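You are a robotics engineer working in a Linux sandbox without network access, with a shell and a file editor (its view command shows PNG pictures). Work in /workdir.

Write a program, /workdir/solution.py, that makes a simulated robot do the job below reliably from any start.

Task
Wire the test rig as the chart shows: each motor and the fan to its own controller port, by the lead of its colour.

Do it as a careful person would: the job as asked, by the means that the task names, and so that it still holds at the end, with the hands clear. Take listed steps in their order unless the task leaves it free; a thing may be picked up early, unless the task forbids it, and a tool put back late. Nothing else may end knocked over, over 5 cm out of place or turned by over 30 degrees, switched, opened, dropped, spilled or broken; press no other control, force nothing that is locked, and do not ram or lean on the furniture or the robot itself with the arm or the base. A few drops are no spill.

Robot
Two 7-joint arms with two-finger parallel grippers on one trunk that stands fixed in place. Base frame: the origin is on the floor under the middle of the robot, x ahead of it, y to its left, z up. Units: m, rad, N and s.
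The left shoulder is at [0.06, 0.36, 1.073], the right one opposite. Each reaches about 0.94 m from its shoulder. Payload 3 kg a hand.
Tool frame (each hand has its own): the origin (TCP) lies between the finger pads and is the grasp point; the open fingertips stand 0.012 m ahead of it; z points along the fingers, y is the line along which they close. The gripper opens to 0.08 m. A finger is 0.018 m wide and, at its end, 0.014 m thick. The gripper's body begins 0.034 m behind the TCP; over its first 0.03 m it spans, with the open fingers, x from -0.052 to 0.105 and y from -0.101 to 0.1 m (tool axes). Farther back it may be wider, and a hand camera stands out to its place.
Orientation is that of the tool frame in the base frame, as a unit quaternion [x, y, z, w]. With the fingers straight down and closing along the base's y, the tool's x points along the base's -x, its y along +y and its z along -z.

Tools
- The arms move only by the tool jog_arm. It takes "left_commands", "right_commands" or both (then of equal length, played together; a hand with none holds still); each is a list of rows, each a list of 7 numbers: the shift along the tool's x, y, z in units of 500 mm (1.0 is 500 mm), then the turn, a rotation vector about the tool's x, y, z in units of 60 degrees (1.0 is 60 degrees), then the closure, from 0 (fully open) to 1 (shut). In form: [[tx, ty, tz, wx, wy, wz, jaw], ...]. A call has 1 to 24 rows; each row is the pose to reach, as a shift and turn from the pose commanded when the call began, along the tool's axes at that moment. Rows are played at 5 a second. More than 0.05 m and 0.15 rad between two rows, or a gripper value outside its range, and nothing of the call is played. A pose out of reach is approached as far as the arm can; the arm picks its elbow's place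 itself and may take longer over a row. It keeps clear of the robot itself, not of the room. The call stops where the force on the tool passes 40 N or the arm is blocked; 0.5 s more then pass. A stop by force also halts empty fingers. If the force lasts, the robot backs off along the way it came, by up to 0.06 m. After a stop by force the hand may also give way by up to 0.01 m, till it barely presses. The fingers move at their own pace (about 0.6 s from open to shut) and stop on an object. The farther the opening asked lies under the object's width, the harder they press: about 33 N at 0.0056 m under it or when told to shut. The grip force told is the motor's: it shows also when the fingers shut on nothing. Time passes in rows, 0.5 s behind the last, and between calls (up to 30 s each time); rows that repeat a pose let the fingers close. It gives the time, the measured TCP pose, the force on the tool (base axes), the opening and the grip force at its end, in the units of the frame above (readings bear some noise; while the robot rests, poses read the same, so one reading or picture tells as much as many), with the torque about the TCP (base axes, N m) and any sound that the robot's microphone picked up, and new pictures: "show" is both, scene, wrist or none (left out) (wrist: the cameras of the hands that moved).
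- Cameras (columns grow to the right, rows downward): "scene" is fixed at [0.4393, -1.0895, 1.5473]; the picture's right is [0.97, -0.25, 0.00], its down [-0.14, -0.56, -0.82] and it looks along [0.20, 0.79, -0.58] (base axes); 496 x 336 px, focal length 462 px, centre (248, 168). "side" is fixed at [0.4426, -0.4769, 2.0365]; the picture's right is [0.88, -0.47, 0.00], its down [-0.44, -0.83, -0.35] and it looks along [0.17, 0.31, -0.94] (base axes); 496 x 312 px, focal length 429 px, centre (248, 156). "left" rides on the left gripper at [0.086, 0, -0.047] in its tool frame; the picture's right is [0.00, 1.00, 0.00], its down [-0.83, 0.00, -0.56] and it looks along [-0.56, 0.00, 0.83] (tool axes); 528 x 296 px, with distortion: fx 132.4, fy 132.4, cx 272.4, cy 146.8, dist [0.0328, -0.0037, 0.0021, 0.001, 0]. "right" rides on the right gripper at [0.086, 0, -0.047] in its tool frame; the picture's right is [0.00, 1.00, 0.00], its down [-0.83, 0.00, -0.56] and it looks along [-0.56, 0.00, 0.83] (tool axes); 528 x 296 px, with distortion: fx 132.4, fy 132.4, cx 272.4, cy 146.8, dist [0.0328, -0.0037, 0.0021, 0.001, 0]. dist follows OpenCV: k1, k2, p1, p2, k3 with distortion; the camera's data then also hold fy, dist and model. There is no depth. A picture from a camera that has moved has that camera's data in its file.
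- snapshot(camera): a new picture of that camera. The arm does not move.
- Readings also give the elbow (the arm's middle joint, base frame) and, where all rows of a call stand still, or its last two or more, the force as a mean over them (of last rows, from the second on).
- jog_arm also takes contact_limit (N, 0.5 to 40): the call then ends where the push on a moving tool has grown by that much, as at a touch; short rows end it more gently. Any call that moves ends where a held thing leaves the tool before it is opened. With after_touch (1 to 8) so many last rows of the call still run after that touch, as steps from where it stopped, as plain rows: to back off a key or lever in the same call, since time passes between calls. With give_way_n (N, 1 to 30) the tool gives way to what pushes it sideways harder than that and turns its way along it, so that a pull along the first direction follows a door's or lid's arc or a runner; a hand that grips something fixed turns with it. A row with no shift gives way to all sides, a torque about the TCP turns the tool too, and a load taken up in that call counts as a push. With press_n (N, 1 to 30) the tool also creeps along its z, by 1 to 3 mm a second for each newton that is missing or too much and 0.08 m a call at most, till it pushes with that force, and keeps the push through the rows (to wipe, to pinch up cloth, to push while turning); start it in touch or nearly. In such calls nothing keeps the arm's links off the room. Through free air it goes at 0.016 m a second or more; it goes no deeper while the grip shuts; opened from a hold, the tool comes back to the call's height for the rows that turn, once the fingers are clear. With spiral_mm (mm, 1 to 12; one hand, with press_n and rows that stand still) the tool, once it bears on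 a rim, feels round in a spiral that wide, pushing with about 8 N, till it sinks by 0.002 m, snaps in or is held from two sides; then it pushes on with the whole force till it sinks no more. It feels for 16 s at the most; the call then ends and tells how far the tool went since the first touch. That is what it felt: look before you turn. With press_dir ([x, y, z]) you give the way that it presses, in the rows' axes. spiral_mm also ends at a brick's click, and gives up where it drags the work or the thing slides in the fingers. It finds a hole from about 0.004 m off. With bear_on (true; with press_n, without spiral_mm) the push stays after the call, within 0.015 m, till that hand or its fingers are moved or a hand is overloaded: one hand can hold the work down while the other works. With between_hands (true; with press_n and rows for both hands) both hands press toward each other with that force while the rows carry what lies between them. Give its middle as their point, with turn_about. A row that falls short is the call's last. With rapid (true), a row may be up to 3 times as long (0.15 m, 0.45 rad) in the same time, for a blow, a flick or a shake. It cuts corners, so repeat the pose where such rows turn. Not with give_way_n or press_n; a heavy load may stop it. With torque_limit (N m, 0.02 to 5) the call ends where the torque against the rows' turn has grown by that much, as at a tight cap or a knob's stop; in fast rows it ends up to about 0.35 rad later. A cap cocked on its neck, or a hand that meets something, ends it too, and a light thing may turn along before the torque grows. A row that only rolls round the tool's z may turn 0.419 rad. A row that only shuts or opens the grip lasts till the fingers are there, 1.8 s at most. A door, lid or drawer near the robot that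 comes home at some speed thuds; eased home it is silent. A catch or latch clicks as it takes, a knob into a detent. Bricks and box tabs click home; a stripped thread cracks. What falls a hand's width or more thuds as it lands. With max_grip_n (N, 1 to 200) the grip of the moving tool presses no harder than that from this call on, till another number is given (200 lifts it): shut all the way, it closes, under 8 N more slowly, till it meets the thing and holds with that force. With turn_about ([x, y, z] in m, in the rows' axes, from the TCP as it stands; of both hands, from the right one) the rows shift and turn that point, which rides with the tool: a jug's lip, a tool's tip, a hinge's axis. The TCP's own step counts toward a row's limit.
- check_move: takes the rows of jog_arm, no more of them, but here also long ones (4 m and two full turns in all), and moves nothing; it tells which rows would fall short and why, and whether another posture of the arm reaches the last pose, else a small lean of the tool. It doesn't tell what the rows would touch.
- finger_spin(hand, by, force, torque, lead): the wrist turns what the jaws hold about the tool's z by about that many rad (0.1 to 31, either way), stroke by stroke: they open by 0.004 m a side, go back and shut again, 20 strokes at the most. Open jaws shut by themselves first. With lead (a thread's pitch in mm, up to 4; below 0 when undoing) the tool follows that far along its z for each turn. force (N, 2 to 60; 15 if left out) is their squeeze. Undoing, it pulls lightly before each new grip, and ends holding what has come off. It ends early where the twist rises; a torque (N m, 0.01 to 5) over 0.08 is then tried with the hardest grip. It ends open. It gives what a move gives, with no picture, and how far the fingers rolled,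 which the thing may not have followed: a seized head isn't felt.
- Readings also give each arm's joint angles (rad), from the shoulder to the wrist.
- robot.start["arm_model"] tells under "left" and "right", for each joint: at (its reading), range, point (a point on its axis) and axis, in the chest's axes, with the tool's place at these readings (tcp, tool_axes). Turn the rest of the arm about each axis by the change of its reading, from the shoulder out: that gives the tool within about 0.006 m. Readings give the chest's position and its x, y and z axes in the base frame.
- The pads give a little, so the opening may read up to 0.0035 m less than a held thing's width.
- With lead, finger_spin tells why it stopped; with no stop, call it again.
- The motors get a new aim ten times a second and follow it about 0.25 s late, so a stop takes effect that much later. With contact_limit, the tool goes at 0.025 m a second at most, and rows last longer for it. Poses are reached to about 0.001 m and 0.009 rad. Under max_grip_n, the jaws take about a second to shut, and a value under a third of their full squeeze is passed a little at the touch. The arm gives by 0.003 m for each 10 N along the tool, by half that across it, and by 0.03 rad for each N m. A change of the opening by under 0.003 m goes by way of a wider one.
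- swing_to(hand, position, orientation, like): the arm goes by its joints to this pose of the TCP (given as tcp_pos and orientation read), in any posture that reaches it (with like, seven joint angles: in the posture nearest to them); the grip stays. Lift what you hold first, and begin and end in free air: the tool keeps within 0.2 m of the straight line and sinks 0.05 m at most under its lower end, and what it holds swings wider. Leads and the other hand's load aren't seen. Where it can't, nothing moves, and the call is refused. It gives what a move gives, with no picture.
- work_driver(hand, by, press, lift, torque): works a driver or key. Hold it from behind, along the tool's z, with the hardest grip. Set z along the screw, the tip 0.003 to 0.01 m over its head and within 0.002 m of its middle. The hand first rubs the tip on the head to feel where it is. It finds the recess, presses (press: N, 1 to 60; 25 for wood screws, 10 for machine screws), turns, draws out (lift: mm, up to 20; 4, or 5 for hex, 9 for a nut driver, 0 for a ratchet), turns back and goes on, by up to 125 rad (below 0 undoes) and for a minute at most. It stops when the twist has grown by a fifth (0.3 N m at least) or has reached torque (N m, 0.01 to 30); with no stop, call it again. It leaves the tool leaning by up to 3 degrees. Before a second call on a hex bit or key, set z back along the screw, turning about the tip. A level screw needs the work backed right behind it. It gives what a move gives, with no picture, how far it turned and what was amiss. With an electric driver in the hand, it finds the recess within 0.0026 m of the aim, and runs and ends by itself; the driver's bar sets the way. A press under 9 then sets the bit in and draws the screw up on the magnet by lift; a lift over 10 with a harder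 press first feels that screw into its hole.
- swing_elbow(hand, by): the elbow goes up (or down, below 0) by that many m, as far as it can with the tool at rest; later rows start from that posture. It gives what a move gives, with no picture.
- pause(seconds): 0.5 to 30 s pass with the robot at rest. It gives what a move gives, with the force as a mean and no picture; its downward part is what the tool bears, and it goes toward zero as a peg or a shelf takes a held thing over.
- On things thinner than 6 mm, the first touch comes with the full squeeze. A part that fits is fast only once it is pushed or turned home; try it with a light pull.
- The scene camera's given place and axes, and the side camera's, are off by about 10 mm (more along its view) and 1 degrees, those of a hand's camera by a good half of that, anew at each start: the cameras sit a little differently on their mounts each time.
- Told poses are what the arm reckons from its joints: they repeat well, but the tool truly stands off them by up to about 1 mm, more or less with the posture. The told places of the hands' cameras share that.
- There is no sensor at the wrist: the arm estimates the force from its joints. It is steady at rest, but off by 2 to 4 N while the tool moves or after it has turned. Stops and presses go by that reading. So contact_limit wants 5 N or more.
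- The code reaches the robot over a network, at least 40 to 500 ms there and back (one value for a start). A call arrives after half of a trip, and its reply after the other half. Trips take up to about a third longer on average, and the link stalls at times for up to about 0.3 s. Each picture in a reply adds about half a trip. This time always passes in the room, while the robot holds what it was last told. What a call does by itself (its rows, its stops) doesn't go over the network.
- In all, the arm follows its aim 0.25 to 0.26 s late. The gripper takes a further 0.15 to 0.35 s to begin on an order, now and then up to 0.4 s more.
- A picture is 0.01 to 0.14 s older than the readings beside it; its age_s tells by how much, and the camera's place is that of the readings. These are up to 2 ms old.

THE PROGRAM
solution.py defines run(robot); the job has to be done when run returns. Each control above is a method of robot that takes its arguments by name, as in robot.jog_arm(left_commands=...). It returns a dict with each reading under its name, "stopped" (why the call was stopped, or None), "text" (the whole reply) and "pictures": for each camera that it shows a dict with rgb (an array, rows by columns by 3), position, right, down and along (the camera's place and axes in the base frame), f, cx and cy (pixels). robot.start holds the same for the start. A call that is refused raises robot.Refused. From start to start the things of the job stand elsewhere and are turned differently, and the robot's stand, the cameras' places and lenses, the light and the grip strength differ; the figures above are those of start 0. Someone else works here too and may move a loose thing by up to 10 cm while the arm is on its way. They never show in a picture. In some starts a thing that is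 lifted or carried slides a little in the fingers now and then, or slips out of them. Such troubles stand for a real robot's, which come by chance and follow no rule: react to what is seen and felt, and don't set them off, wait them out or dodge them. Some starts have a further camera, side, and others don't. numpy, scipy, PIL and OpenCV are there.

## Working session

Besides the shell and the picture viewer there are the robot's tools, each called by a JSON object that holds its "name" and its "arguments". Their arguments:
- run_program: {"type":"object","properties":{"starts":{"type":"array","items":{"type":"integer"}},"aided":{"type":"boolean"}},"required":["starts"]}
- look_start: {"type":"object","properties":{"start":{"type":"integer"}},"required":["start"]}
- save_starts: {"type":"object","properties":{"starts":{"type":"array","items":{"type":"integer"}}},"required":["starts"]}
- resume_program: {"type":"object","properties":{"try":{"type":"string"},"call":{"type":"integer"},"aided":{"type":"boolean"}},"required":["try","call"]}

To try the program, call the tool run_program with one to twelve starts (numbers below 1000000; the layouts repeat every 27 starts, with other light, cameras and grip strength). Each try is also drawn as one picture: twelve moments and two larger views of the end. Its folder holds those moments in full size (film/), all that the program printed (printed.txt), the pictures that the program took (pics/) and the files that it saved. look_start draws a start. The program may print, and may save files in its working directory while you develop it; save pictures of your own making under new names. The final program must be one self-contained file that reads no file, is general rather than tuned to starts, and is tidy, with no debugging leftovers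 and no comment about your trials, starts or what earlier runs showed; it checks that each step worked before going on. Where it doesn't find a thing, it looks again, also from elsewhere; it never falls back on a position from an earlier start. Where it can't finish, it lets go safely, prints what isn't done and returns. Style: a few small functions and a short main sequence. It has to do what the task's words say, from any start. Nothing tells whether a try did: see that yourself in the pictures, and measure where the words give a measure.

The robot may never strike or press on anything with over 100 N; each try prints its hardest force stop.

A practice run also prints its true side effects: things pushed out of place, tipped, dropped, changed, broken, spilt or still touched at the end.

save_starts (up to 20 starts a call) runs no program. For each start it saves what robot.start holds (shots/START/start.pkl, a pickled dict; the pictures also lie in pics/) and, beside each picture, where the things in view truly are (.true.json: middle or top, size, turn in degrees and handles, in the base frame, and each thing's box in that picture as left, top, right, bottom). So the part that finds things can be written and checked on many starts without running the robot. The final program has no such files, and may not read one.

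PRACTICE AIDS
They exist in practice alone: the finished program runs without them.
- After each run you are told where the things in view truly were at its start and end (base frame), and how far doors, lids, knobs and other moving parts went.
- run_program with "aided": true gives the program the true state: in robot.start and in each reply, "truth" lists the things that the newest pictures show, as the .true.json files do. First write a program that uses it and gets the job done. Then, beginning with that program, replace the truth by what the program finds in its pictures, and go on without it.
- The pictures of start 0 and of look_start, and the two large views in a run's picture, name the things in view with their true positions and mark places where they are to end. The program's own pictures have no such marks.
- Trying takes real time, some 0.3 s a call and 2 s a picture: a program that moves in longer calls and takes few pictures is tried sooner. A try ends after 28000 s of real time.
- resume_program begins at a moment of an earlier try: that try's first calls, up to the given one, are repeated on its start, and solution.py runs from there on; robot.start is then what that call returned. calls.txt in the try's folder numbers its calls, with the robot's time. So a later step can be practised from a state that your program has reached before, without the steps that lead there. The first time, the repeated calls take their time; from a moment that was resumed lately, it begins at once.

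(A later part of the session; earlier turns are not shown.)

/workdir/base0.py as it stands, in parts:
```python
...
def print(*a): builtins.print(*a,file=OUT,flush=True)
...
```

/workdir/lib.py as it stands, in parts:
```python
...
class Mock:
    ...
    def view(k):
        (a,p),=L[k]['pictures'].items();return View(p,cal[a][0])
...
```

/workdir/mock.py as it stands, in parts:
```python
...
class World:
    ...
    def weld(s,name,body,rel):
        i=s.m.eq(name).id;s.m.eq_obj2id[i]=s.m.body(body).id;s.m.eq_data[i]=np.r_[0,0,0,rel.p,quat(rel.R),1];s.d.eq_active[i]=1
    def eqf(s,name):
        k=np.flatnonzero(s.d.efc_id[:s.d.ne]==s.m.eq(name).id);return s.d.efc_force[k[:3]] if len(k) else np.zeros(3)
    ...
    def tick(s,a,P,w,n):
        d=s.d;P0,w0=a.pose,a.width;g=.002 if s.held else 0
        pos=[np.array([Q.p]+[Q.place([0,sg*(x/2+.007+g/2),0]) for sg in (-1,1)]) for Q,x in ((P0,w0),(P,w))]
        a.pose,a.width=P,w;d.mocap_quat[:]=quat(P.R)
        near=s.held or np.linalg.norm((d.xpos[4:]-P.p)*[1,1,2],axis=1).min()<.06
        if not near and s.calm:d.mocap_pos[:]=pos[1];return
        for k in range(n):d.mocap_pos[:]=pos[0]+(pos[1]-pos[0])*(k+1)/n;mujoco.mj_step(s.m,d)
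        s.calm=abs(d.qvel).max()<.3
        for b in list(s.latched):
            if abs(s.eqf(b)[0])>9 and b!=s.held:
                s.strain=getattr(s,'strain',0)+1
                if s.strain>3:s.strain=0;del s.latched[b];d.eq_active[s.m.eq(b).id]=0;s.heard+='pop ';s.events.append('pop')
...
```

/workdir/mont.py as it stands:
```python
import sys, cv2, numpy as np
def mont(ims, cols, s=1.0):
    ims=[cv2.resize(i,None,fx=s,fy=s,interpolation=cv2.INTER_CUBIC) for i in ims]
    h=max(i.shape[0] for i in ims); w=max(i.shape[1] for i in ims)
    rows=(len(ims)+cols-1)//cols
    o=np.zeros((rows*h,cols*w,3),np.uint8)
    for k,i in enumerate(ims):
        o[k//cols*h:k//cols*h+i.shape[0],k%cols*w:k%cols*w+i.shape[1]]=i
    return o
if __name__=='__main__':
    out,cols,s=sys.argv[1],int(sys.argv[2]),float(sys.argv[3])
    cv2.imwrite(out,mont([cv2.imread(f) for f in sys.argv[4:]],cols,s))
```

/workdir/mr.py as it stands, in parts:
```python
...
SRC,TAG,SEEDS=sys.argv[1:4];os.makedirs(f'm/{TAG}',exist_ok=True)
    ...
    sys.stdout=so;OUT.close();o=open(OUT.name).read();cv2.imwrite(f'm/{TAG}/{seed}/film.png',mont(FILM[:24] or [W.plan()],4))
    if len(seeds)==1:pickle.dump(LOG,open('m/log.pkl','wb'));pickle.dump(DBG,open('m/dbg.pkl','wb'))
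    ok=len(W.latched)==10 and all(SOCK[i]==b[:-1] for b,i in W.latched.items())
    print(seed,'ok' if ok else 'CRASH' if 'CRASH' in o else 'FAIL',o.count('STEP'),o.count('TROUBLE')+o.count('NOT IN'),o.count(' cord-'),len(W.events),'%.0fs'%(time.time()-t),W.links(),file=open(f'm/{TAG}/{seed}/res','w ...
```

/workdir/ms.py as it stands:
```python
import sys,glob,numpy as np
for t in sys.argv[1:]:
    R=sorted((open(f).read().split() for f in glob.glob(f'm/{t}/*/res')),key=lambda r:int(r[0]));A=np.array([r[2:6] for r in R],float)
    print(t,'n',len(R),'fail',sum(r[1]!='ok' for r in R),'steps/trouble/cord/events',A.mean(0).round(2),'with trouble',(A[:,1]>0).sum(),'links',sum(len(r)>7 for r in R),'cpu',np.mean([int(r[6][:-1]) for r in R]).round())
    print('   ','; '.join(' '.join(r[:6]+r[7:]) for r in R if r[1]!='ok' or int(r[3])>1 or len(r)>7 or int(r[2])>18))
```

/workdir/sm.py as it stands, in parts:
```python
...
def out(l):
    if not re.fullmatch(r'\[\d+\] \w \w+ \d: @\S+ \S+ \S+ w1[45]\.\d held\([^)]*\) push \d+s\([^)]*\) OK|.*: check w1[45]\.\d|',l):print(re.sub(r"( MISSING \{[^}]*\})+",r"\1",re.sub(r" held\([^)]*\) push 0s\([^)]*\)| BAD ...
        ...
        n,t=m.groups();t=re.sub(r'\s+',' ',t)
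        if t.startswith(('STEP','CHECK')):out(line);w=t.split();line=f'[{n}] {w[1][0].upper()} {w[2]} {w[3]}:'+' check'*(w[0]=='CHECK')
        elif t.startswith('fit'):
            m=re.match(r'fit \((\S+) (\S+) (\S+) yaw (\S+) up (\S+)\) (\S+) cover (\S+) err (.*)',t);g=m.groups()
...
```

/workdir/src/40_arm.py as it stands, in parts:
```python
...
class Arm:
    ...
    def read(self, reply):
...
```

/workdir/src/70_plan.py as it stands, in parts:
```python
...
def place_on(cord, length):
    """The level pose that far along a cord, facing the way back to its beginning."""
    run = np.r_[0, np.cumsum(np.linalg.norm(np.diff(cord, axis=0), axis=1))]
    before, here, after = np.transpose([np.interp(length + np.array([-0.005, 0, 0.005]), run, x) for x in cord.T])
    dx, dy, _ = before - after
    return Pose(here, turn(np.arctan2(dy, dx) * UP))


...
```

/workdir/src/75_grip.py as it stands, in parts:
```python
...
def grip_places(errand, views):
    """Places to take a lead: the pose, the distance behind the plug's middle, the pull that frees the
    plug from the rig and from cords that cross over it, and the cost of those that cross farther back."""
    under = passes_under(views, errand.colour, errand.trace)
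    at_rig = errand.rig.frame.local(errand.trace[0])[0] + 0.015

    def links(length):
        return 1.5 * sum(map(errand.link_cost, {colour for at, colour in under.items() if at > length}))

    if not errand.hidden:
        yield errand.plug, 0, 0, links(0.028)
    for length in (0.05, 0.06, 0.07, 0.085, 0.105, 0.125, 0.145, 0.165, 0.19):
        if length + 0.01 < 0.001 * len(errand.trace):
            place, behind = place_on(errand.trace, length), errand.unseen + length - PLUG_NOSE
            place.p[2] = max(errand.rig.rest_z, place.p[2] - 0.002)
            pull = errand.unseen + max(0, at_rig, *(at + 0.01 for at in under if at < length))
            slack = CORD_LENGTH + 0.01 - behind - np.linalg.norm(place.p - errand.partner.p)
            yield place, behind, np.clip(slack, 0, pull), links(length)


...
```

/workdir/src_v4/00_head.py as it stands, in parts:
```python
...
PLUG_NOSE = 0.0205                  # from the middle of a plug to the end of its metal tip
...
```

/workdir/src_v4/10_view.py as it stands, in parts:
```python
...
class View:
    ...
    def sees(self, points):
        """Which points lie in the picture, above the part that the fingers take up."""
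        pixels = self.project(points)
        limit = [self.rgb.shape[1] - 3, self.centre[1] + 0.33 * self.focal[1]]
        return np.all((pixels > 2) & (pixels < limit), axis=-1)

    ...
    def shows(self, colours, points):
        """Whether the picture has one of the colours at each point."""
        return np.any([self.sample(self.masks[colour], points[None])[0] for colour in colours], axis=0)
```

View /workdir/v/a.png

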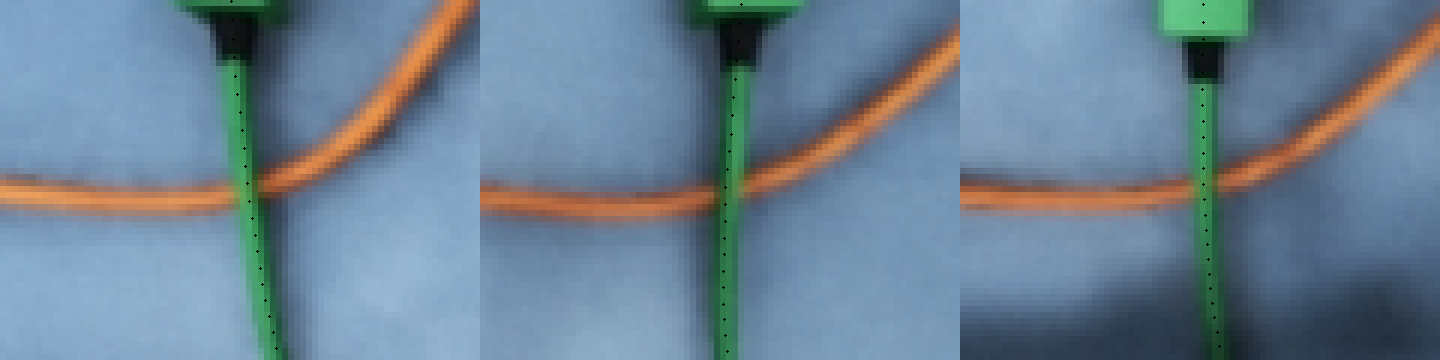

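```bash
cd /workdir && python - <<'E'
def sub(f,a,b,n=1):
    s=open(f).read(); assert s.count(a)>=1,(f,a); open(f,'w').write(s.replace(a,b,n))
sub('mock.py',"s.d.eq_active[i]=1\n","s.d.eq_active[i]=1;s.m.eq_solref[i]=(.007 if '_' in body else .004,1)\n")
sub('mock.py',"if abs(s.eqf(b)[0])>9 and b!=s.held:","if np.linalg.norm(s.eqf(b)*[1,.7,.7])>9 and b!=s.held:")
sub('mr.py',"o.count('STEP'),","o.count('STEP'),")
sub('sm.py',"    out(line)\n","    out(line.replace('check w15.2',''))\n") if 0 else 0
E
cat > mt.sh <<'E'
#!/bin/bash
# mt.sh TAG "seeds" [overrides] : run listed seeds on two processes
cd /workdir; T=$1; S=($2); shift 2; mkdir -p m/$T; rm -rf m/$T/*; cp -r ${SRC:-src} m/$T/src
printf '%s\n' "${S[@]}" | xargs -P2 -I{} python mr.py m/$T/src $T {},{}-0 "$@"; python ms.py $T
E
chmod +x mt.sh; sed -i 's/if len(seeds)==1:pickle/if SEEDS.isdigit():pickle/' mr.py; ./mt.sh t "43 79 99 84 117 46 63 74"; python sm.py ../m/t/{43,79,99,84,117,46,63,74} | cut -c1-200
```

```text
t n 8 fail 0 steps/trouble/cord/events [14.62  1.    2.5   0.25] with trouble 5 links 0 cpu 57.0
    63 ok 16 2 4 0; 79 ok 17 3 3 0
== ../m/t/43
[57] R green 5: ASIDE @0.690 -0.156 -18° c1.00 e0.00 k0.00 yaw-18 STAGE 0.625 -0.131 -3 w15.2
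[134] R green 8: @0.649 -0.247 -5° c0.15 e0.15 k0.00 yaw-5 entry[-25. 2.]  w15.2 OK
[188] R yellow 7: ASIDE @0.721 -0.106 -23° z0.7481 up-6.4 c1.48 e0.00 k0.48 yaw-23 STAGE 0.715 -0.194 -4 w15.2
[291] R blue 3: @0.664 -0.083 -73° cov0.16 c2.02 e0.32 k0.00 yaw-73 cord-39 PULL[-12. 39.] STAGE 0.715 0.023 -14 w3.4
[441] R orange 9: check w15.2 END 13
== ../m/t/79
[4] L red 2: ASIDE @0.635 0.112 -39° z0.7505 up0.3 c1.13 e0.00 k0.13 yaw-39 STAGE 0.625 0.013 -7 w15.2
[106] R yellow 7: ASIDE @0.745 -0.153 0° c1.00 e0.00 k0.00 yaw0 STAGE 0.625 -0.112 0 w15.2
[129] R blue 3: @0.723 0.011 -8° c0.25 e0.12 k0.13 yaw-8 entry[ -3. -20.]  w15.2 OK
[156] R green 8: @0.696 -0.202 36° z0.7657 up-13.2 mis0.94 ERR[-3.5 10.5 19.2 0.3 13.3 -2.4] w0.0 TROUBLE the fingers did not shut on the lead alone
[176] R green 5: @0.701 -0.184 1° <186:touch> dz6.3 TROUBLE something is in the fingers' way
[194] R green 8: @0.698 -0.202 37° z0.7657 up-15.4 mis1.12 ERR[-3. 10.6 19.2 0.4 15.6 -3.2] c1.85 e0.15 k0.00 yaw40 cord-30 STAGE 0.715 -0.304 7 w0.0 TROUBLE the fingers did not shut on the lead alone
[214] R green 5: @0.701 -0.184 1° c1.85 e0.15 k0.00 yaw1 cord-30 STAGE 0.715 -0.122 0 w3.4
[289] R yellow 4: @0.718 -0.061 -50° c3.82 e0.76 k1.36 yaw4 cord-145 PULL[-9. 8.] STAGE 0.715 -0.042 -10 w3.4
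[521] R orange 9: check w15.2 END 17
== ../m/t/99
[4] R orange 6: @0.627 -0.197 -20° c0.44 e0.00 k0.44 yaw-20  w15.2 OK
[83] R green 8: @0.679 -0.188 -38° cov0.12 c1.96 e0.26 k0.00 yaw-38 cord-30 PULL[-29. 24.] STAGE 0.715 -0.213 -7 w3.4
[133] L blue 3: ASIDE @0.725 0.082 -24° c1.00 e0.00 k0.00 yaw-25 STAGE 0.640 0.023 -4 w15.2
[414] R orange 9: check w15.2 END 12
== ../m/t/84
[4] L blue 3: ASIDE @0.628 0.039 11° z0.7502 up0.9 c1.00 e0.00 k0.00 yaw11 STAGE 0.655 0.078 2 w16.0
[132] L blue 1: ASIDE @0.592 0.159 22° z0.7495 up9.1 c1.27 e0.27 k0.00 yaw24 cord-30 entry[-8. 18.] STAGE 0.670 0.159 4 w3.4
[156] L blue 1: ASIDE @0.671 0.159 3° c1.00 e0.00 k0.00 yaw3 STAGE 0.640 0.173 0 w15.2
[205] L yellow 4: ASIDE @0.709 0.182 74° c3.53 e1.06 k1.47 yaw101 cord-170 entry[-34. -7.] STAGE 0.655 0.006 14 w3.4 <217:taut> <218:heard: pop >
[283] L blue 1: @0.666 0.063 21° <293:touch> dz5.5 TROUBLE something is in the fingers' way
[301] R yellow 7: @0.782 -0.080 6° c1.91 e0.21 k0.00 yaw9 cord-30 PULL[-22. -2.] STAGE 0.715 -0.074 1 w3.4
[325] R yellow 7: @0.716 -0.073 10° z0.7483 up-7.0 c0.17 e0.12 k0.05 yaw10 entry[ 4. -20.]  w15.2 OK
[352] L blue 1: @0.665 0.062 21° c1.00 e0.00 k0.00 yaw21  <362:touch> dz3.0 w15.2 OK
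[378] L yellow 4: @0.663 0.100 69° c0.27 e0.00 k0.27 yaw69  w15.2 OK
[405] L blue 3: @0.700 0.024 -59° cov0.11 c2.43 e0.53 k0.20 yaw-59 cord-39 entry[-13. 21.] PULL[-31. 51.] STAGE 0.715 0.124 -11 w3.4
[555] R orange 9: check w15.2 END 18
== ../m/t/117
[30] R green 5: @0.755 -0.066 36° c0.40 e0.40 k0.00 yaw13  w15.2 OK
[83] R orange 9: @0.748 -0.311 -37° c0.40 e0.40 k0.00 yaw-14  w15.2 OK
[109] L yellow 4: ASIDE @0.714 0.089 21° c1.02 e0.00 k0.02 yaw21 STAGE 0.655 0.220 4 w15.2
[132] R yellow 7: ASIDE @0.702 0.054 -17° c1.22 e0.00 k0.22 yaw-17 STAGE 0.640 -0.053 -3 w15.2
[207] L yellow 4: @0.622 0.176 42° c2.34 e0.64 k0.00 yaw47 cord-104 entry[-15. 14.] STAGE 0.715 0.072 8 w0.0 TROUBLE the fingers did not shut on the lead alone
[252] R yellow 4: @0.656 0.013 73° z0.7485 up0.0 w15.2 OK
[279] L red 2: @0.643 0.115 21° c1.97 e0.27 k0.00 yaw19 cord-30 entry[-6. 19.] STAGE 0.715 0.103 4 w3.4
[456] R orange 9: check w15.2 END 14
== ../m/t/46
[4] L red 2: @0.773 0.270 24° c1.88 e0.18 k0.00 yaw24 cord-30 PULL[-10. -5.] STAGE 0.715 0.226 4 w3.4
[54] L red 0: @0.718 0.352 60° c0.40 e0.40 k0.00 yaw37  w15.2 OK
[107] R green 5: @0.698 -0.091 29° c0.60 e0.12 k0.48 yaw29 entry[ 10. -17.]  <117:touch> dz6.0 TROUBLE something is in the fingers' way
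[126] R green 5: @0.698 -0.091 29° c1.85 e0.15 k0.00 yaw29 cord-30 STAGE 0.715 -0.095 5 w3.4
[256] R yellow 7: @0.677 -0.065 -30° cov0.08 c1.93 e0.23 k0.00 yaw-34 cord-30 PULL[-25. 15.] STAGE 0.715 -0.115 -5 w3.4
[280] R yellow 7: @0.712 -0.125 -35° z0.7490 up-10.4 c0.02 e0.00 k0.02 yaw-35  w15.2 OK
[306] L blue 1: @0.679 0.122 -16° c1.87 e0.15 k0.02 yaw-16 cord-30 STAGE 0.715 0.176 -3 w3.4
[355] L blue 3: @0.651 0.008 -66° c0.12 e0.12 k0.00 yaw-66 entry[-18. -8.]  w15.2 OK
[483] R orange 9: check w15.2 END 15
== ../m/t/63
[110] L blue 1: ASIDE @0.704 0.054 14° c1.06 e0.00 k0.06 yaw14 STAGE 0.625 0.048 2 w19.2 TROUBLE the fingers did not shut on the lead alone
[130] L blue 1: ASIDE @0.706 0.053 14° c1.92 e0.64 k0.27 yaw32 cord-104 entry[-11. 17.] STAGE 0.625 0.046 2 w3.4
[154] R blue 3: ASIDE @0.718 -0.046 10° c1.14 e0.00 k0.14 yaw10 STAGE 0.625 -0.048 1 w15.2
[177] R yellow 7: @0.773 -0.027 9° c1.89 e0.19 k0.00 yaw9 cord-30 PULL[-13. -2.] STAGE 0.715 -0.035 1 w3.4
[227] R yellow 4: @0.725 0.025 52° c0.40 e0.40 k0.00 yaw30  w15.2 OK
[253] L red 2: @0.617 0.079 12° c2.32 e0.62 k0.00 yaw-47 cord-124 STAGE 0.715 0.070 2 w0.0 TROUBLE the fingers did not shut on the lead alone
[299] L red 2: @0.634 0.079 -57° c1.85 e0.15 k0.00 yaw-57 cord-30 STAGE 0.715 0.070 -11 w3.4
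[375] R blue 3: @0.625 -0.064 -81° c0.13 e0.00 k0.13 yaw-81  w15.2 OK
[502] R orange 9: check w15.2 END 16
== ../m/t/74
[58] R green 8: ASIDE @0.636 -0.213 -10° c1.00 e0.00 k0.00 yaw-10 STAGE 0.655 -0.309 -1 w15.2
[159] R green 5: @0.659 -0.117 49° c0.29 e0.00 k0.29 yaw49  w15.2 OK
[212] R yellow 7: @0.730 -0.097 2° c2.25 e0.53 k0.02 yaw-7 cord-64 PULL[-70. 1.] STAGE 0.715 -0.166 0 w3.4
[236] R yellow 7: @0.709 -0.150 -28° cov0.14 c2.08 e0.41 k1.67 yaw-17 entry[-10. -34.]  w15.2 held(1.8 -0.5 0°) hcov0.09 push 0s(-1.1 -0.0 0.2) OK
[290] R blue 3: @0.654 -0.062 -70° cov0.05 c0.31 e0.15 k0.16 yaw-70 entry[-9. 23.]  w15.2 OK
[417] R orange 9: check w15.2 END 12
```

```bash
cd /workdir && python - <<'E'
def sub(f,a,b,n=1):
    s=open(f).read(); assert s.count(a)>=1,(f,a); open(f,'w').write(s.replace(a,b,n))
f='src/75_grip.py'
sub(f,'''        if length + 0.01 < 0.001 * len(errand.trace):
            place, behind = place_on(errand.trace, length), errand.unseen + length - PLUG_NOSE
''','''        place, behind = place_on(errand.trace, length), errand.unseen + length - PLUG_NOSE
        stretch = place.place([[0.004, 0, 0], [-0.004, 0, 0]])
        sightings = sum((view.sees(stretch) & view.shows([errand.colour], stretch)).all() for view in views)
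        if length + 0.01 < 0.001 * len(errand.trace) and sightings >= min(2, len(views)):
''')
import glob
H=set()
for t in('a','b','v3'):
    for f in glob.glob(f'm/{t}/*/res'):
        r=open(f).read().split()
        if r[1]!='ok' or int(r[2])>=13 or int(r[3])>0 or len(r)>7: H.add(int(r[0]))
print(len(H));open('hard.txt','w').write(' '.join(map(str,sorted(H))))
E
./mk.sh; cat mk.sh; (./mt.sh c "$(cat hard.txt)" > m/c.log 2>&1 &)
```

```text
54
#!/bin/bash
cd /workdir; cat dbg.py src/*.py > solution.py; python -m py_compile solution.py
```

{"name": "run_program", "arguments": {"starts": [57,70,78,79,88,89,92,68,69,77,80,55], "aided": true}}

```text
start 57: the program ran to its end; ended at 826 s after 456 calls; force stops 0; side effects: none; picture: runs/013_start57/film.png
truly, at the start (base frame, m): red lead middle [0.64, 0.344, 0.743]; red plug middle [0.712, 0.42, 0.746], turned -72.0 degrees; red plug middle [0.743, 0.325, 0.746], turned -72.0 degrees; blue lead middle [0.552, 0.081, 0.742]; blue plug middle [0.638, 0.14, 0.746], turned -84.0 degrees; blue plug middle [0.648, 0.04, 0.746], turned -84.0 degrees; yellow lead middle [0.681, 0.11, 0.743]; yellow plug middle [0.749, 0.18, 0.746], turned -80.0 degrees; yellow plug middle [0.767, 0.082, 0.746], turned -79.0 degrees; green lead middle [0.63, 0.003, 0.745]; green plug middle [0.728, 0.025, 0.746], turned -104.0 degrees; green plug middle [0.704, -0.072, 0.746], turned -104.0 degrees; orange lead middle [0.547, -0.163, 0.742]; orange plug middle [0.625, -0.094, 0.746], turned -78.0 degrees; orange plug middle [0.647, -0.192, 0.746], turned -78.0 degrees
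truly, at the end (base frame, m): red lead middle [0.695, 0.241, 0.756]; red plug middle [0.782, 0.31, 0.771], turned -91.0 degrees; red plug middle [0.782, 0.171, 0.77], turned -91.0 degrees; blue lead middle [0.693, 0.182, 0.757]; blue plug middle [0.782, 0.24, 0.77], turned -90.0 degrees; blue plug middle [0.782, 0.123, 0.771], turned -90.0 degrees; yellow lead middle [0.706, -0.01, 0.764]; yellow plug middle [0.782, 0.075, 0.771], turned -90.0 degrees; yellow plug middle [0.782, -0.09, 0.77], turned -90.0 degrees; green lead middle [0.702, -0.061, 0.757]; green plug middle [0.782, 0.026, 0.77], turned -90.0 degrees; green plug middle [0.782, -0.155, 0.77], turned -91.0 degrees; orange lead middle [0.703, -0.12, 0.759]; orange plug middle [0.782, -0.021, 0.77], turned -89.0 degrees; orange plug middle [0.782, -0.22, 0.77], turned -91.0 degrees

start 70: the program ran to its end; ended at 2880 s after 1492 calls; force stops 0; side effects: none; picture: runs/013_start70/film.png
truly, at the start (base frame, m): red lead middle [0.641, 0.262, 0.743]; red plug middle [0.718, 0.333, 0.746], turned -76.0 degrees; red plug middle [0.742, 0.236, 0.746], turned -76.0 degrees; blue lead middle [0.576, 0.043, 0.743]; blue plug middle [0.677, 0.065, 0.747], turned -108.0 degrees; blue plug middle [0.65, -0.033, 0.746], turned -108.0 degrees; yellow lead middle [0.67, 0.044, 0.743]; yellow plug middle [0.772, 0.065, 0.746], turned -107.0 degrees; yellow plug middle [0.743, -0.031, 0.746], turned -107.0 degrees; green lead middle [0.609, -0.157, 0.743]; green plug middle [0.714, -0.152, 0.746], turned -116.0 degrees; green plug middle [0.67, -0.242, 0.746], turned -116.0 degrees; orange lead middle [0.56, -0.382, 0.743]; orange plug middle [0.63, -0.305, 0.746], turned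 -71.0 degrees; orange plug middle [0.663, -0.399, 0.746], turned -71.0 degrees
truly, at the end (base frame, m): red lead middle [0.694, 0.14, 0.758]; red plug middle [0.782, 0.21, 0.77], turned -90.0 degrees; red plug middle [0.782, 0.071, 0.77], turned -90.0 degrees; blue lead middle [0.693, 0.082, 0.756]; blue plug middle [0.782, 0.14, 0.77], turned -91.0 degrees; blue plug middle [0.782, 0.023, 0.77], turned -90.0 degrees; yellow lead middle [0.698, -0.113, 0.755]; yellow plug middle [0.782, -0.026, 0.77], turned -90.0 degrees; yellow plug middle [0.782, -0.19, 0.77], turned -90.0 degrees; green lead middle [0.7, -0.169, 0.753]; green plug middle [0.781, -0.074, 0.769], turned -89.0 degrees; green plug middle [0.782, -0.255, 0.77], turned -90.0 degrees; orange lead middle [0.702, -0.221, 0.757]; orange plug middle [0.782, -0.122, 0.77], turned -88.0 degrees; orange plug middle [0.782, -0.32, 0.77], turned -91.0 degrees
Not wired: red, blue, yellow, green, orange (too many tries have failed).

start 78: the program ran to its end; ended at 916 s after 499 calls; force stops 0; side effects: none; picture: runs/013_start78/film.png
truly, at the start (base frame, m): red lead middle [0.66, 0.254, 0.743]; red plug middle [0.728, 0.332, 0.746], turned -70.0 degrees; red plug middle [0.763, 0.238, 0.746], turned -70.0 degrees; blue lead middle [0.588, 0.022, 0.744]; blue plug middle [0.691, 0.041, 0.747], turned -108.0 degrees; blue plug middle [0.659, -0.055, 0.746], turned -109.0 degrees; yellow lead middle [0.654, 0.044, 0.743]; yellow plug middle [0.734, 0.11, 0.746], turned -80.0 degrees; yellow plug middle [0.752, 0.011, 0.746], turned -80.0 degrees; green lead middle [0.654, -0.174, 0.743]; green plug middle [0.739, -0.114, 0.746], turned -84.0 degrees; green plug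 middle [0.75, -0.214, 0.746], turned -84.0 degrees; orange lead middle [0.563, -0.3, 0.743]; orange plug middle [0.663, -0.27, 0.746], turned -102.0 degrees; orange plug middle [0.643, -0.368, 0.746], turned -101.0 degrees
truly, at the end (base frame, m): red lead middle [0.695, 0.141, 0.755]; red plug middle [0.782, 0.21, 0.77], turned -90.0 degrees; red plug middle [0.782, 0.071, 0.769], turned -91.0 degrees; blue lead middle [0.693, 0.081, 0.756]; blue plug middle [0.782, 0.14, 0.77], turned -89.0 degrees; blue plug middle [0.782, 0.023, 0.77], turned -89.0 degrees; yellow lead middle [0.697, -0.108, 0.76]; yellow plug middle [0.782, -0.025, 0.771], turned -89.0 degrees; yellow plug middle [0.782, -0.19, 0.771], turned -91.0 degrees; green lead middle [0.7, -0.164, 0.756]; green plug middle [0.782, -0.073, 0.77], turned -90.0 degrees; green plug middle [0.782, -0.255, 0.771], turned -91.0 degrees; orange lead middle [0.703, -0.221, 0.759]; orange plug middle [0.782, -0.121, 0.77], turned -89.0 degrees; orange plug middle [0.782, -0.32, 0.77], turned -90.0 degrees

start 79: the program ran to its end; ended at 811 s after 498 calls; force stops 0; side effects: none; picture: runs/013_start79/film.png
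truly, at the start (base frame, m): red lead middle [0.635, 0.234, 0.743]; red plug middle [0.729, 0.279, 0.746], turned -93.0 degrees; red plug middle [0.724, 0.179, 0.746], turned -93.0 degrees; blue lead middle [0.585, -0.032, 0.744]; blue plug middle [0.679, 0.015, 0.747], turned -91.0 degrees; blue plug middle [0.675, -0.085, 0.746], turned -92.0 degrees; yellow lead middle [0.672, 0.039, 0.743]; yellow plug middle [0.772, 0.068, 0.746], turned -103.0 degrees; yellow plug middle [0.75, -0.03, 0.746], turned -103.0 degrees; green lead middle [0.588, -0.222, 0.743]; green plug middle [0.687, -0.187, 0.746], turned -99.0 degrees; green plug middle [0.671, -0.286, 0.746], turned -99.0 degrees; orange lead middle [0.709, -0.451, 0.743]; orange plug middle [0.753, -0.357, 0.746], turned -54.0 degrees; orange plug middle [0.812, -0.438, 0.746], turned -54.0 degrees
truly, at the end (base frame, m): red lead middle [0.695, 0.09, 0.757]; red plug middle [0.782, 0.159, 0.771], turned -90.0 degrees; red plug middle [0.782, 0.021, 0.771], turned -90.0 degrees; blue lead middle [0.693, 0.031, 0.757]; blue plug middle [0.782, 0.09, 0.771], turned -90.0 degrees; blue plug middle [0.782, -0.028, 0.77], turned -89.0 degrees; yellow lead middle [0.697, -0.159, 0.758]; yellow plug middle [0.782, -0.076, 0.77], turned -89.0 degrees; yellow plug middle [0.782, -0.241, 0.77], turned -90.0 degrees; green lead middle [0.7, -0.215, 0.755]; green plug middle [0.782, -0.124, 0.77], turned -89.0 degrees; green plug middle [0.782, -0.305, 0.77], turned -90.0 degrees; orange lead middle [0.703, -0.271, 0.757]; orange plug middle [0.782, -0.172, 0.77], turned -89.0 degrees; orange plug middle [0.782, -0.37, 0.77], turned -90.0 degrees

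start 88: the program ran to its end; ended at 772 s after 451 calls; force stops 0; side effects: none; picture: runs/013_start88/film.png
truly, at the start (base frame, m): red lead middle [0.663, 0.248, 0.743]; red plug middle [0.767, 0.261, 0.746], turned -112.0 degrees; red plug middle [0.73, 0.168, 0.746], turned -112.0 degrees; blue lead middle [0.597, 0.03, 0.744]; blue plug middle [0.676, 0.097, 0.746], turned -79.0 degrees; blue plug middle [0.697, -0.001, 0.747], turned -79.0 degrees; yellow lead middle [0.675, 0.001, 0.743]; yellow plug middle [0.773, 0.038, 0.746], turned -98.0 degrees; yellow plug middle [0.759, -0.062, 0.746], turned -98.0 degrees; green lead middle [0.635, -0.147, 0.743]; green plug middle [0.739, -0.14, 0.746], turned -115.0 degrees; green plug middle [0.697, -0.231, 0.746], turned -115.0 degrees; orange lead middle [0.633, -0.378, 0.743]; orange plug middle [0.726, -0.331, 0.746], turned -92.0 degrees; orange plug middle [0.723, -0.431, 0.746], turned -92.0 degrees
truly, at the end (base frame, m): red lead middle [0.694, 0.089, 0.757]; red plug middle [0.782, 0.159, 0.77], turned -89.0 degrees; red plug middle [0.782, 0.02, 0.77], turned -89.0 degrees; blue lead middle [0.693, 0.031, 0.756]; blue plug middle [0.782, 0.089, 0.77], turned -89.0 degrees; blue plug middle [0.782, -0.027, 0.77], turned -90.0 degrees; yellow lead middle [0.697, -0.158, 0.758]; yellow plug middle [0.782, -0.076, 0.77], turned -89.0 degrees; yellow plug middle [0.782, -0.241, 0.77], turned -90.0 degrees; green lead middle [0.7, -0.215, 0.755]; green plug middle [0.782, -0.124, 0.77], turned -88.0 degrees; green plug middle [0.782, -0.305, 0.769], turned -90.0 degrees; orange lead middle [0.703, -0.271, 0.757]; orange plug middle [0.782, -0.172, 0.77], turned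 -89.0 degrees; orange plug middle [0.782, -0.37, 0.77], turned -90.0 degrees

start 89: the program ran to its end; ended at 844 s after 481 calls; force stops 0; side effects: none; picture: runs/013_start89/film.png
truly, at the start (base frame, m): red lead middle [0.522, 0.119, 0.742]; red plug middle [0.609, 0.176, 0.746], turned -85.0 degrees; red plug middle [0.617, 0.077, 0.746], turned -84.0 degrees; blue lead middle [0.56, 0.049, 0.743]; blue plug middle [0.628, 0.126, 0.746], turned -75.0 degrees; blue plug middle [0.668, 0.012, 0.747], turned -85.0 degrees; yellow lead middle [0.651, -0.003, 0.743]; yellow plug middle [0.714, 0.081, 0.746], turned -68.0 degrees; yellow plug middle [0.755, -0.011, 0.746], turned -65.0 degrees; green lead middle [0.654, -0.189, 0.743]; green plug middle [0.742, -0.132, 0.746], turned -84.0 degrees; green plug middle [0.748, -0.232, 0.746], turned -87.0 degrees; orange lead middle [0.634, -0.231, 0.744]; orange plug middle [0.731, -0.191, 0.746], turned -97.0 degrees; orange plug middle [0.72, -0.29, 0.746], turned -96.0 degrees
truly, at the end (base frame, m): red lead middle [0.695, 0.14, 0.756]; red plug middle [0.782, 0.209, 0.77], turned -89.0 degrees; red plug middle [0.782, 0.07, 0.771], turned -90.0 degrees; blue lead middle [0.693, 0.08, 0.757]; blue plug middle [0.782, 0.14, 0.771], turned -90.0 degrees; blue plug middle [0.782, 0.023, 0.77], turned -90.0 degrees; yellow lead middle [0.697, -0.108, 0.758]; yellow plug middle [0.782, -0.025, 0.77], turned -90.0 degrees; yellow plug middle [0.782, -0.19, 0.77], turned -90.0 degrees; green lead middle [0.7, -0.164, 0.756]; green plug middle [0.782, -0.073, 0.77], turned -89.0 degrees; green plug middle [0.782, -0.255, 0.771], turned -90.0 degrees; orange lead middle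 [0.702, -0.222, 0.757]; orange plug middle [0.782, -0.121, 0.768], turned -91.0 degrees; orange plug middle [0.782, -0.321, 0.77], turned -90.0 degrees

start 92: the program ran to its end; ended at 836 s after 496 calls; force stops 0; side effects: none; picture: runs/013_start92/film.png
truly, at the start (base frame, m): red lead middle [0.548, 0.208, 0.742]; red plug middle [0.605, 0.295, 0.746], turned -62.0 degrees; red plug middle [0.652, 0.207, 0.747], turned -62.0 degrees; blue lead middle [0.523, 0.1, 0.741]; blue plug middle [0.617, 0.145, 0.746], turned -93.0 degrees; blue plug middle [0.612, 0.045, 0.746], turned -93.0 degrees; yellow lead middle [0.673, 0.2, 0.743]; yellow plug middle [0.773, 0.229, 0.746], turned -103.0 degrees; yellow plug middle [0.751, 0.131, 0.746], turned -103.0 degrees; green lead middle [0.564, -0.106, 0.743]; green plug middle [0.631, -0.027, 0.746], turned -69.0 degrees; green plug middle [0.667, -0.12, 0.746], turned -69.0 degrees; orange lead middle [0.583, -0.213, 0.743]; orange plug middle [0.687, -0.21, 0.746], turned -117.0 degrees; orange plug middle [0.642, -0.299, 0.746], turned -117.0 degrees
truly, at the end (base frame, m): red lead middle [0.694, 0.241, 0.758]; red plug middle [0.782, 0.31, 0.77], turned -90.0 degrees; red plug middle [0.782, 0.171, 0.77], turned -91.0 degrees; blue lead middle [0.693, 0.182, 0.756]; blue plug middle [0.783, 0.24, 0.77], turned -90.0 degrees; blue plug middle [0.782, 0.123, 0.771], turned -90.0 degrees; yellow lead middle [0.697, -0.007, 0.758]; yellow plug middle [0.782, 0.075, 0.77], turned -90.0 degrees; yellow plug middle [0.782, -0.09, 0.77], turned -90.0 degrees; green lead middle [0.7, -0.064, 0.756]; green plug middle [0.782, 0.027, 0.77], turned -90.0 degrees; green plug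 middle [0.782, -0.155, 0.77], turned -90.0 degrees; orange lead middle [0.702, -0.12, 0.758]; orange plug middle [0.782, -0.022, 0.77], turned -89.0 degrees; orange plug middle [0.782, -0.22, 0.77], turned -93.0 degrees

start 68: the program ran to its end; ended at 855 s after 525 calls; force stops 0; side effects: none; picture: runs/013_start68/film.png
truly, at the start (base frame, m): red lead middle [0.683, 0.281, 0.743]; red plug middle [0.787, 0.276, 0.746], turned -121.0 degrees; red plug middle [0.735, 0.191, 0.746], turned -121.0 degrees; blue lead middle [0.63, -0.019, 0.743]; blue plug middle [0.705, 0.054, 0.746], turned -75.0 degrees; blue plug middle [0.732, -0.043, 0.746], turned -75.0 degrees; yellow lead middle [0.657, -0.038, 0.745]; yellow plug middle [0.751, 0.012, 0.746], turned -96.0 degrees; yellow plug middle [0.741, -0.088, 0.746], turned -96.0 degrees; green lead middle [0.576, -0.142, 0.743]; green plug middle [0.664, -0.086, 0.746], turned -86.0 degrees; green plug middle [0.671, -0.186, 0.746], turned -86.0 degrees; orange lead middle [0.632, -0.337, 0.743]; orange plug middle [0.719, -0.279, 0.746], turned -85.0 degrees; orange plug middle [0.727, -0.379, 0.746], turned -85.0 degrees
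truly, at the end (base frame, m): red lead middle [0.695, 0.14, 0.756]; red plug middle [0.782, 0.21, 0.77], turned -90.0 degrees; red plug middle [0.782, 0.071, 0.77], turned -90.0 degrees; blue lead middle [0.693, 0.081, 0.757]; blue plug middle [0.782, 0.139, 0.77], turned -90.0 degrees; blue plug middle [0.782, 0.023, 0.771], turned -90.0 degrees; yellow lead middle [0.7, -0.114, 0.759]; yellow plug middle [0.782, -0.025, 0.77], turned -90.0 degrees; yellow plug middle [0.782, -0.19, 0.77], turned -91.0 degrees; green lead middle [0.701, -0.165, 0.755]; green plug middle [0.782, -0.073, 0.77], turned -90.0 degrees; green plug middle [0.782, -0.255, 0.77], turned -90.0 degrees; orange lead middle [0.706, -0.222, 0.756]; orange plug middle [0.782, -0.122, 0.77], turned -88.0 degrees; orange plug middle [0.782, -0.32, 0.77], turned -90.0 degrees

start 69: the program ran to its end; ended at 1144 s after 614 calls; force stops 0; side effects: none; picture: runs/013_start69/film.png
truly, at the start (base frame, m): red lead middle [0.569, 0.103, 0.743]; red plug middle [0.654, 0.163, 0.746], turned -83.0 degrees; red plug middle [0.666, 0.064, 0.746], turned -83.0 degrees; blue lead middle [0.663, -0.039, 0.743]; blue plug middle [0.764, -0.013, 0.746], turned -104.0 degrees; blue plug middle [0.74, -0.11, 0.746], turned -104.0 degrees; yellow lead middle [0.611, -0.093, 0.744]; yellow plug middle [0.705, -0.048, 0.746], turned -93.0 degrees; yellow plug middle [0.699, -0.148, 0.746], turned -93.0 degrees; green lead middle [0.586, -0.232, 0.743]; green plug middle [0.689, -0.214, 0.746], turned -109.0 degrees; green plug middle [0.657, -0.309, 0.746], turned -109.0 degrees; orange lead middle [0.683, -0.428, 0.743]; orange plug middle [0.741, -0.341, 0.746], turned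 -62.0 degrees; orange plug middle [0.788, -0.43, 0.746], turned -62.0 degrees
truly, at the end (base frame, m): red lead middle [0.694, 0.092, 0.757]; red plug middle [0.782, 0.16, 0.77], turned -90.0 degrees; red plug middle [0.782, 0.021, 0.77], turned -90.0 degrees; blue lead middle [0.693, 0.03, 0.755]; blue plug middle [0.781, 0.09, 0.77], turned -90.0 degrees; blue plug middle [0.782, -0.027, 0.77], turned -90.0 degrees; yellow lead middle [0.697, -0.157, 0.758]; yellow plug middle [0.782, -0.075, 0.771], turned -91.0 degrees; yellow plug middle [0.782, -0.24, 0.77], turned -90.0 degrees; green lead middle [0.7, -0.214, 0.757]; green plug middle [0.782, -0.123, 0.77], turned -89.0 degrees; green plug middle [0.782, -0.305, 0.77], turned -90.0 degrees; orange lead middle [0.703, -0.272, 0.756]; orange plug middle [0.782, -0.172, 0.77], turned -86.0 degrees; orange plug middle [0.782, -0.37, 0.77], turned -90.0 degrees

start 77: the program ran to its end; ended at 850 s after 527 calls; force stops 0; side effects: none; picture: runs/013_start77/film.png
truly, at the start (base frame, m): red lead middle [0.657, 0.173, 0.743]; red plug middle [0.73, 0.248, 0.746], turned -72.0 degrees; red plug middle [0.76, 0.153, 0.746], turned -72.0 degrees; blue lead middle [0.567, -0.036, 0.743]; blue plug middle [0.668, -0.01, 0.746], turned -104.0 degrees; blue plug middle [0.643, -0.107, 0.746], turned -104.0 degrees; yellow lead middle [0.664, -0.051, 0.745]; yellow plug middle [0.752, -0.005, 0.746], turned -87.0 degrees; yellow plug middle [0.757, -0.105, 0.746], turned -87.0 degrees; green lead middle [0.597, -0.264, 0.743]; green plug middle [0.68, -0.201, 0.746], turned -82.0 degrees; green plug middle [0.695, -0.3, 0.746], turned -82.0 degrees; orange lead middle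 [0.669, -0.397, 0.743]; orange plug middle [0.773, -0.403, 0.746], turned -122.0 degrees; orange plug middle [0.72, -0.488, 0.746], turned -122.0 degrees
truly, at the end (base frame, m): red lead middle [0.695, 0.091, 0.755]; red plug middle [0.782, 0.159, 0.77], turned -90.0 degrees; red plug middle [0.782, 0.021, 0.77], turned -91.0 degrees; blue lead middle [0.693, 0.031, 0.758]; blue plug middle [0.782, 0.089, 0.77], turned -90.0 degrees; blue plug middle [0.782, -0.027, 0.771], turned -89.0 degrees; yellow lead middle [0.699, -0.153, 0.756]; yellow plug middle [0.782, -0.075, 0.77], turned -90.0 degrees; yellow plug middle [0.782, -0.24, 0.77], turned -90.0 degrees; green lead middle [0.7, -0.214, 0.756]; green plug middle [0.782, -0.123, 0.771], turned -90.0 degrees; green plug middle [0.782, -0.305, 0.77], turned -91.0 degrees; orange lead middle [0.703, -0.27, 0.757]; orange plug middle [0.782, -0.172, 0.77], turned -89.0 degrees; orange plug middle [0.782, -0.37, 0.77], turned -91.0 degrees

start 80: the program ran to its end; ended at 791 s after 451 calls; force stops 0; side effects: none; picture: runs/013_start80/film.png
truly, at the start (base frame, m): red lead middle [0.597, 0.261, 0.743]; red plug middle [0.684, 0.319, 0.746], turned -85.0 degrees; red plug middle [0.693, 0.219, 0.746], turned -85.0 degrees; blue lead middle [0.642, 0.043, 0.743]; blue plug middle [0.746, 0.049, 0.746], turned -115.0 degrees; blue plug middle [0.703, -0.041, 0.746], turned -114.0 degrees; yellow lead middle [0.633, -0.052, 0.744]; yellow plug middle [0.719, 0.006, 0.746], turned -87.0 degrees; yellow plug middle [0.728, -0.095, 0.746], turned -85.0 degrees; green lead middle [0.59, -0.166, 0.743]; green plug middle [0.69, -0.139, 0.746], turned -103.0 degrees;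 green plug middle [0.667, -0.236, 0.746], turned -103.0 degrees; orange lead middle [0.567, -0.313, 0.743]; orange plug middle [0.667, -0.283, 0.746], turned -102.0 degrees; orange plug middle [0.645, -0.381, 0.746], turned -102.0 degrees
truly, at the end (base frame, m): red lead middle [0.694, 0.14, 0.758]; red plug middle [0.782, 0.21, 0.771], turned -90.0 degrees; red plug middle [0.782, 0.07, 0.77], turned -89.0 degrees; blue lead middle [0.693, 0.081, 0.756]; blue plug middle [0.782, 0.139, 0.77], turned -90.0 degrees; blue plug middle [0.782, 0.022, 0.77], turned -89.0 degrees; yellow lead middle [0.698, -0.111, 0.756]; yellow plug middle [0.782, -0.026, 0.77], turned -89.0 degrees; yellow plug middle [0.782, -0.191, 0.77], turned -90.0 degrees; green lead middle [0.7, -0.164, 0.755]; green plug middle [0.782, -0.074, 0.769], turned -89.0 degrees; green plug middle [0.782, -0.255, 0.77], turned -91.0 degrees; orange lead middle [0.703, -0.221, 0.757]; orange plug middle [0.782, -0.122, 0.77], turned -89.0 degrees; orange plug middle [0.782, -0.32, 0.77], turned -90.0 degrees

start 55: the program ran to its end; ended at 706 s after 429 calls; force stops 0; side effects: none; picture: runs/013_start55/film.png
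truly, at the start (base frame, m): red lead middle [0.593, 0.248, 0.743]; red plug middle [0.697, 0.238, 0.746], turned -125.0 degrees; red plug middle [0.64, 0.155, 0.746], turned -125.0 degrees; blue lead middle [0.664, 0.19, 0.755]; blue plug middle [0.756, 0.239, 0.746], turned -94.0 degrees; blue plug middle [0.75, 0.139, 0.746], turned -94.0 degrees; yellow lead middle [0.655, -0.009, 0.743]; yellow plug middle [0.723, 0.071, 0.746], turned -69.0 degrees; yellow plug middle [0.758, -0.023, 0.746], turned -69.0 degrees; green lead middle [0.656, -0.124, 0.743]; green plug middle [0.758, -0.1, 0.746], turned -105.0 degrees; green plug middle [0.731, -0.197, 0.746], turned -105.0 degrees; orange lead middle [0.679, -0.325, 0.743]; orange plug middle [0.772, -0.278, 0.746], turned -92.0 degrees; orange plug middle [0.768, -0.378, 0.746], turned -92.0 degrees
truly, at the end (base frame, m): red lead middle [0.694, 0.19, 0.761]; red plug middle [0.782, 0.259, 0.77], turned -90.0 degrees; red plug middle [0.782, 0.12, 0.77], turned -90.0 degrees; blue lead middle [0.694, 0.127, 0.762]; blue plug middle [0.782, 0.19, 0.77], turned -90.0 degrees; blue plug middle [0.782, 0.073, 0.771], turned -90.0 degrees; yellow lead middle [0.698, -0.058, 0.758]; yellow plug middle [0.782, 0.025, 0.771], turned -90.0 degrees; yellow plug middle [0.782, -0.14, 0.771], turned -90.0 degrees; green lead middle [0.7, -0.114, 0.755]; green plug middle [0.782, -0.023, 0.77], turned -90.0 degrees; green plug middle [0.782, -0.205, 0.77], turned -91.0 degrees; orange lead middle [0.702, -0.17, 0.761]; orange plug middle [0.782, -0.072, 0.77], turned -89.0 degrees; orange plug middle [0.782, -0.27, 0.771], turned -92.0 degrees
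```

```bash
cd /workdir && ls && wc -l src/*.py && python ms.py c | tail -70
```

```text
MUJOCO_LOG.TXT
X.pkl
__pycache__
a.txt
b.txt
ba0.py
ba1.py
base0.py
bg.sh
boot.pkl
cal.pkl
dbg.py
det0.pkl
det1.pkl
exp1.py
exp2.py
gs.py
hard.txt
hue.pkl
init.pkl
j0.pkl
kin.py
lay.pkl
lg.py
lib.py
m
mf.py
mk.sh
mkboot.py
mkfinal.py
mkinit.py
mkset.py
mock.py
mont.py
mr.py
ms.py
mt.sh
pics
plan_seq.py
pv.py
runs
set9.pkl
shots
sm.py
solution.py
src
src_v2
src_v3
src_v3b
src_v4
start0
surv.pkl
t_blue.py
t_cal.py
t_crop.py
t_det.py
t_det2.py
t_h.py
t_hue.py
t_hue2.py
t_kin.py
t_lay.py
t_lay2.py
t_len.py
t_plan.py
t_plug0.py
t_plug1.py
t_reach.py
t_rig.py
t_rig2.py
t_s.py
t_trace.py
t_under.py
t_wb.py
v
   76 src/00_head.py
   81 src/10_view.py
  167 src/20_rig.py
  118 src/30_plug.py
  119 src/40_arm.py
   60 src/50_survey.py
  146 src/60_find.py
  129 src/70_plan.py
  111 src/75_grip.py
  135 src/80_hand.py
  211 src/90_job.py
 1353 total
c n 54 fail 0 steps/trouble/cord/events [12.31  0.22  1.3   0.09] with trouble 9 links 0 cpu 55.0
    63 ok 16 2 4 0; 79 ok 17 3 2 0
```

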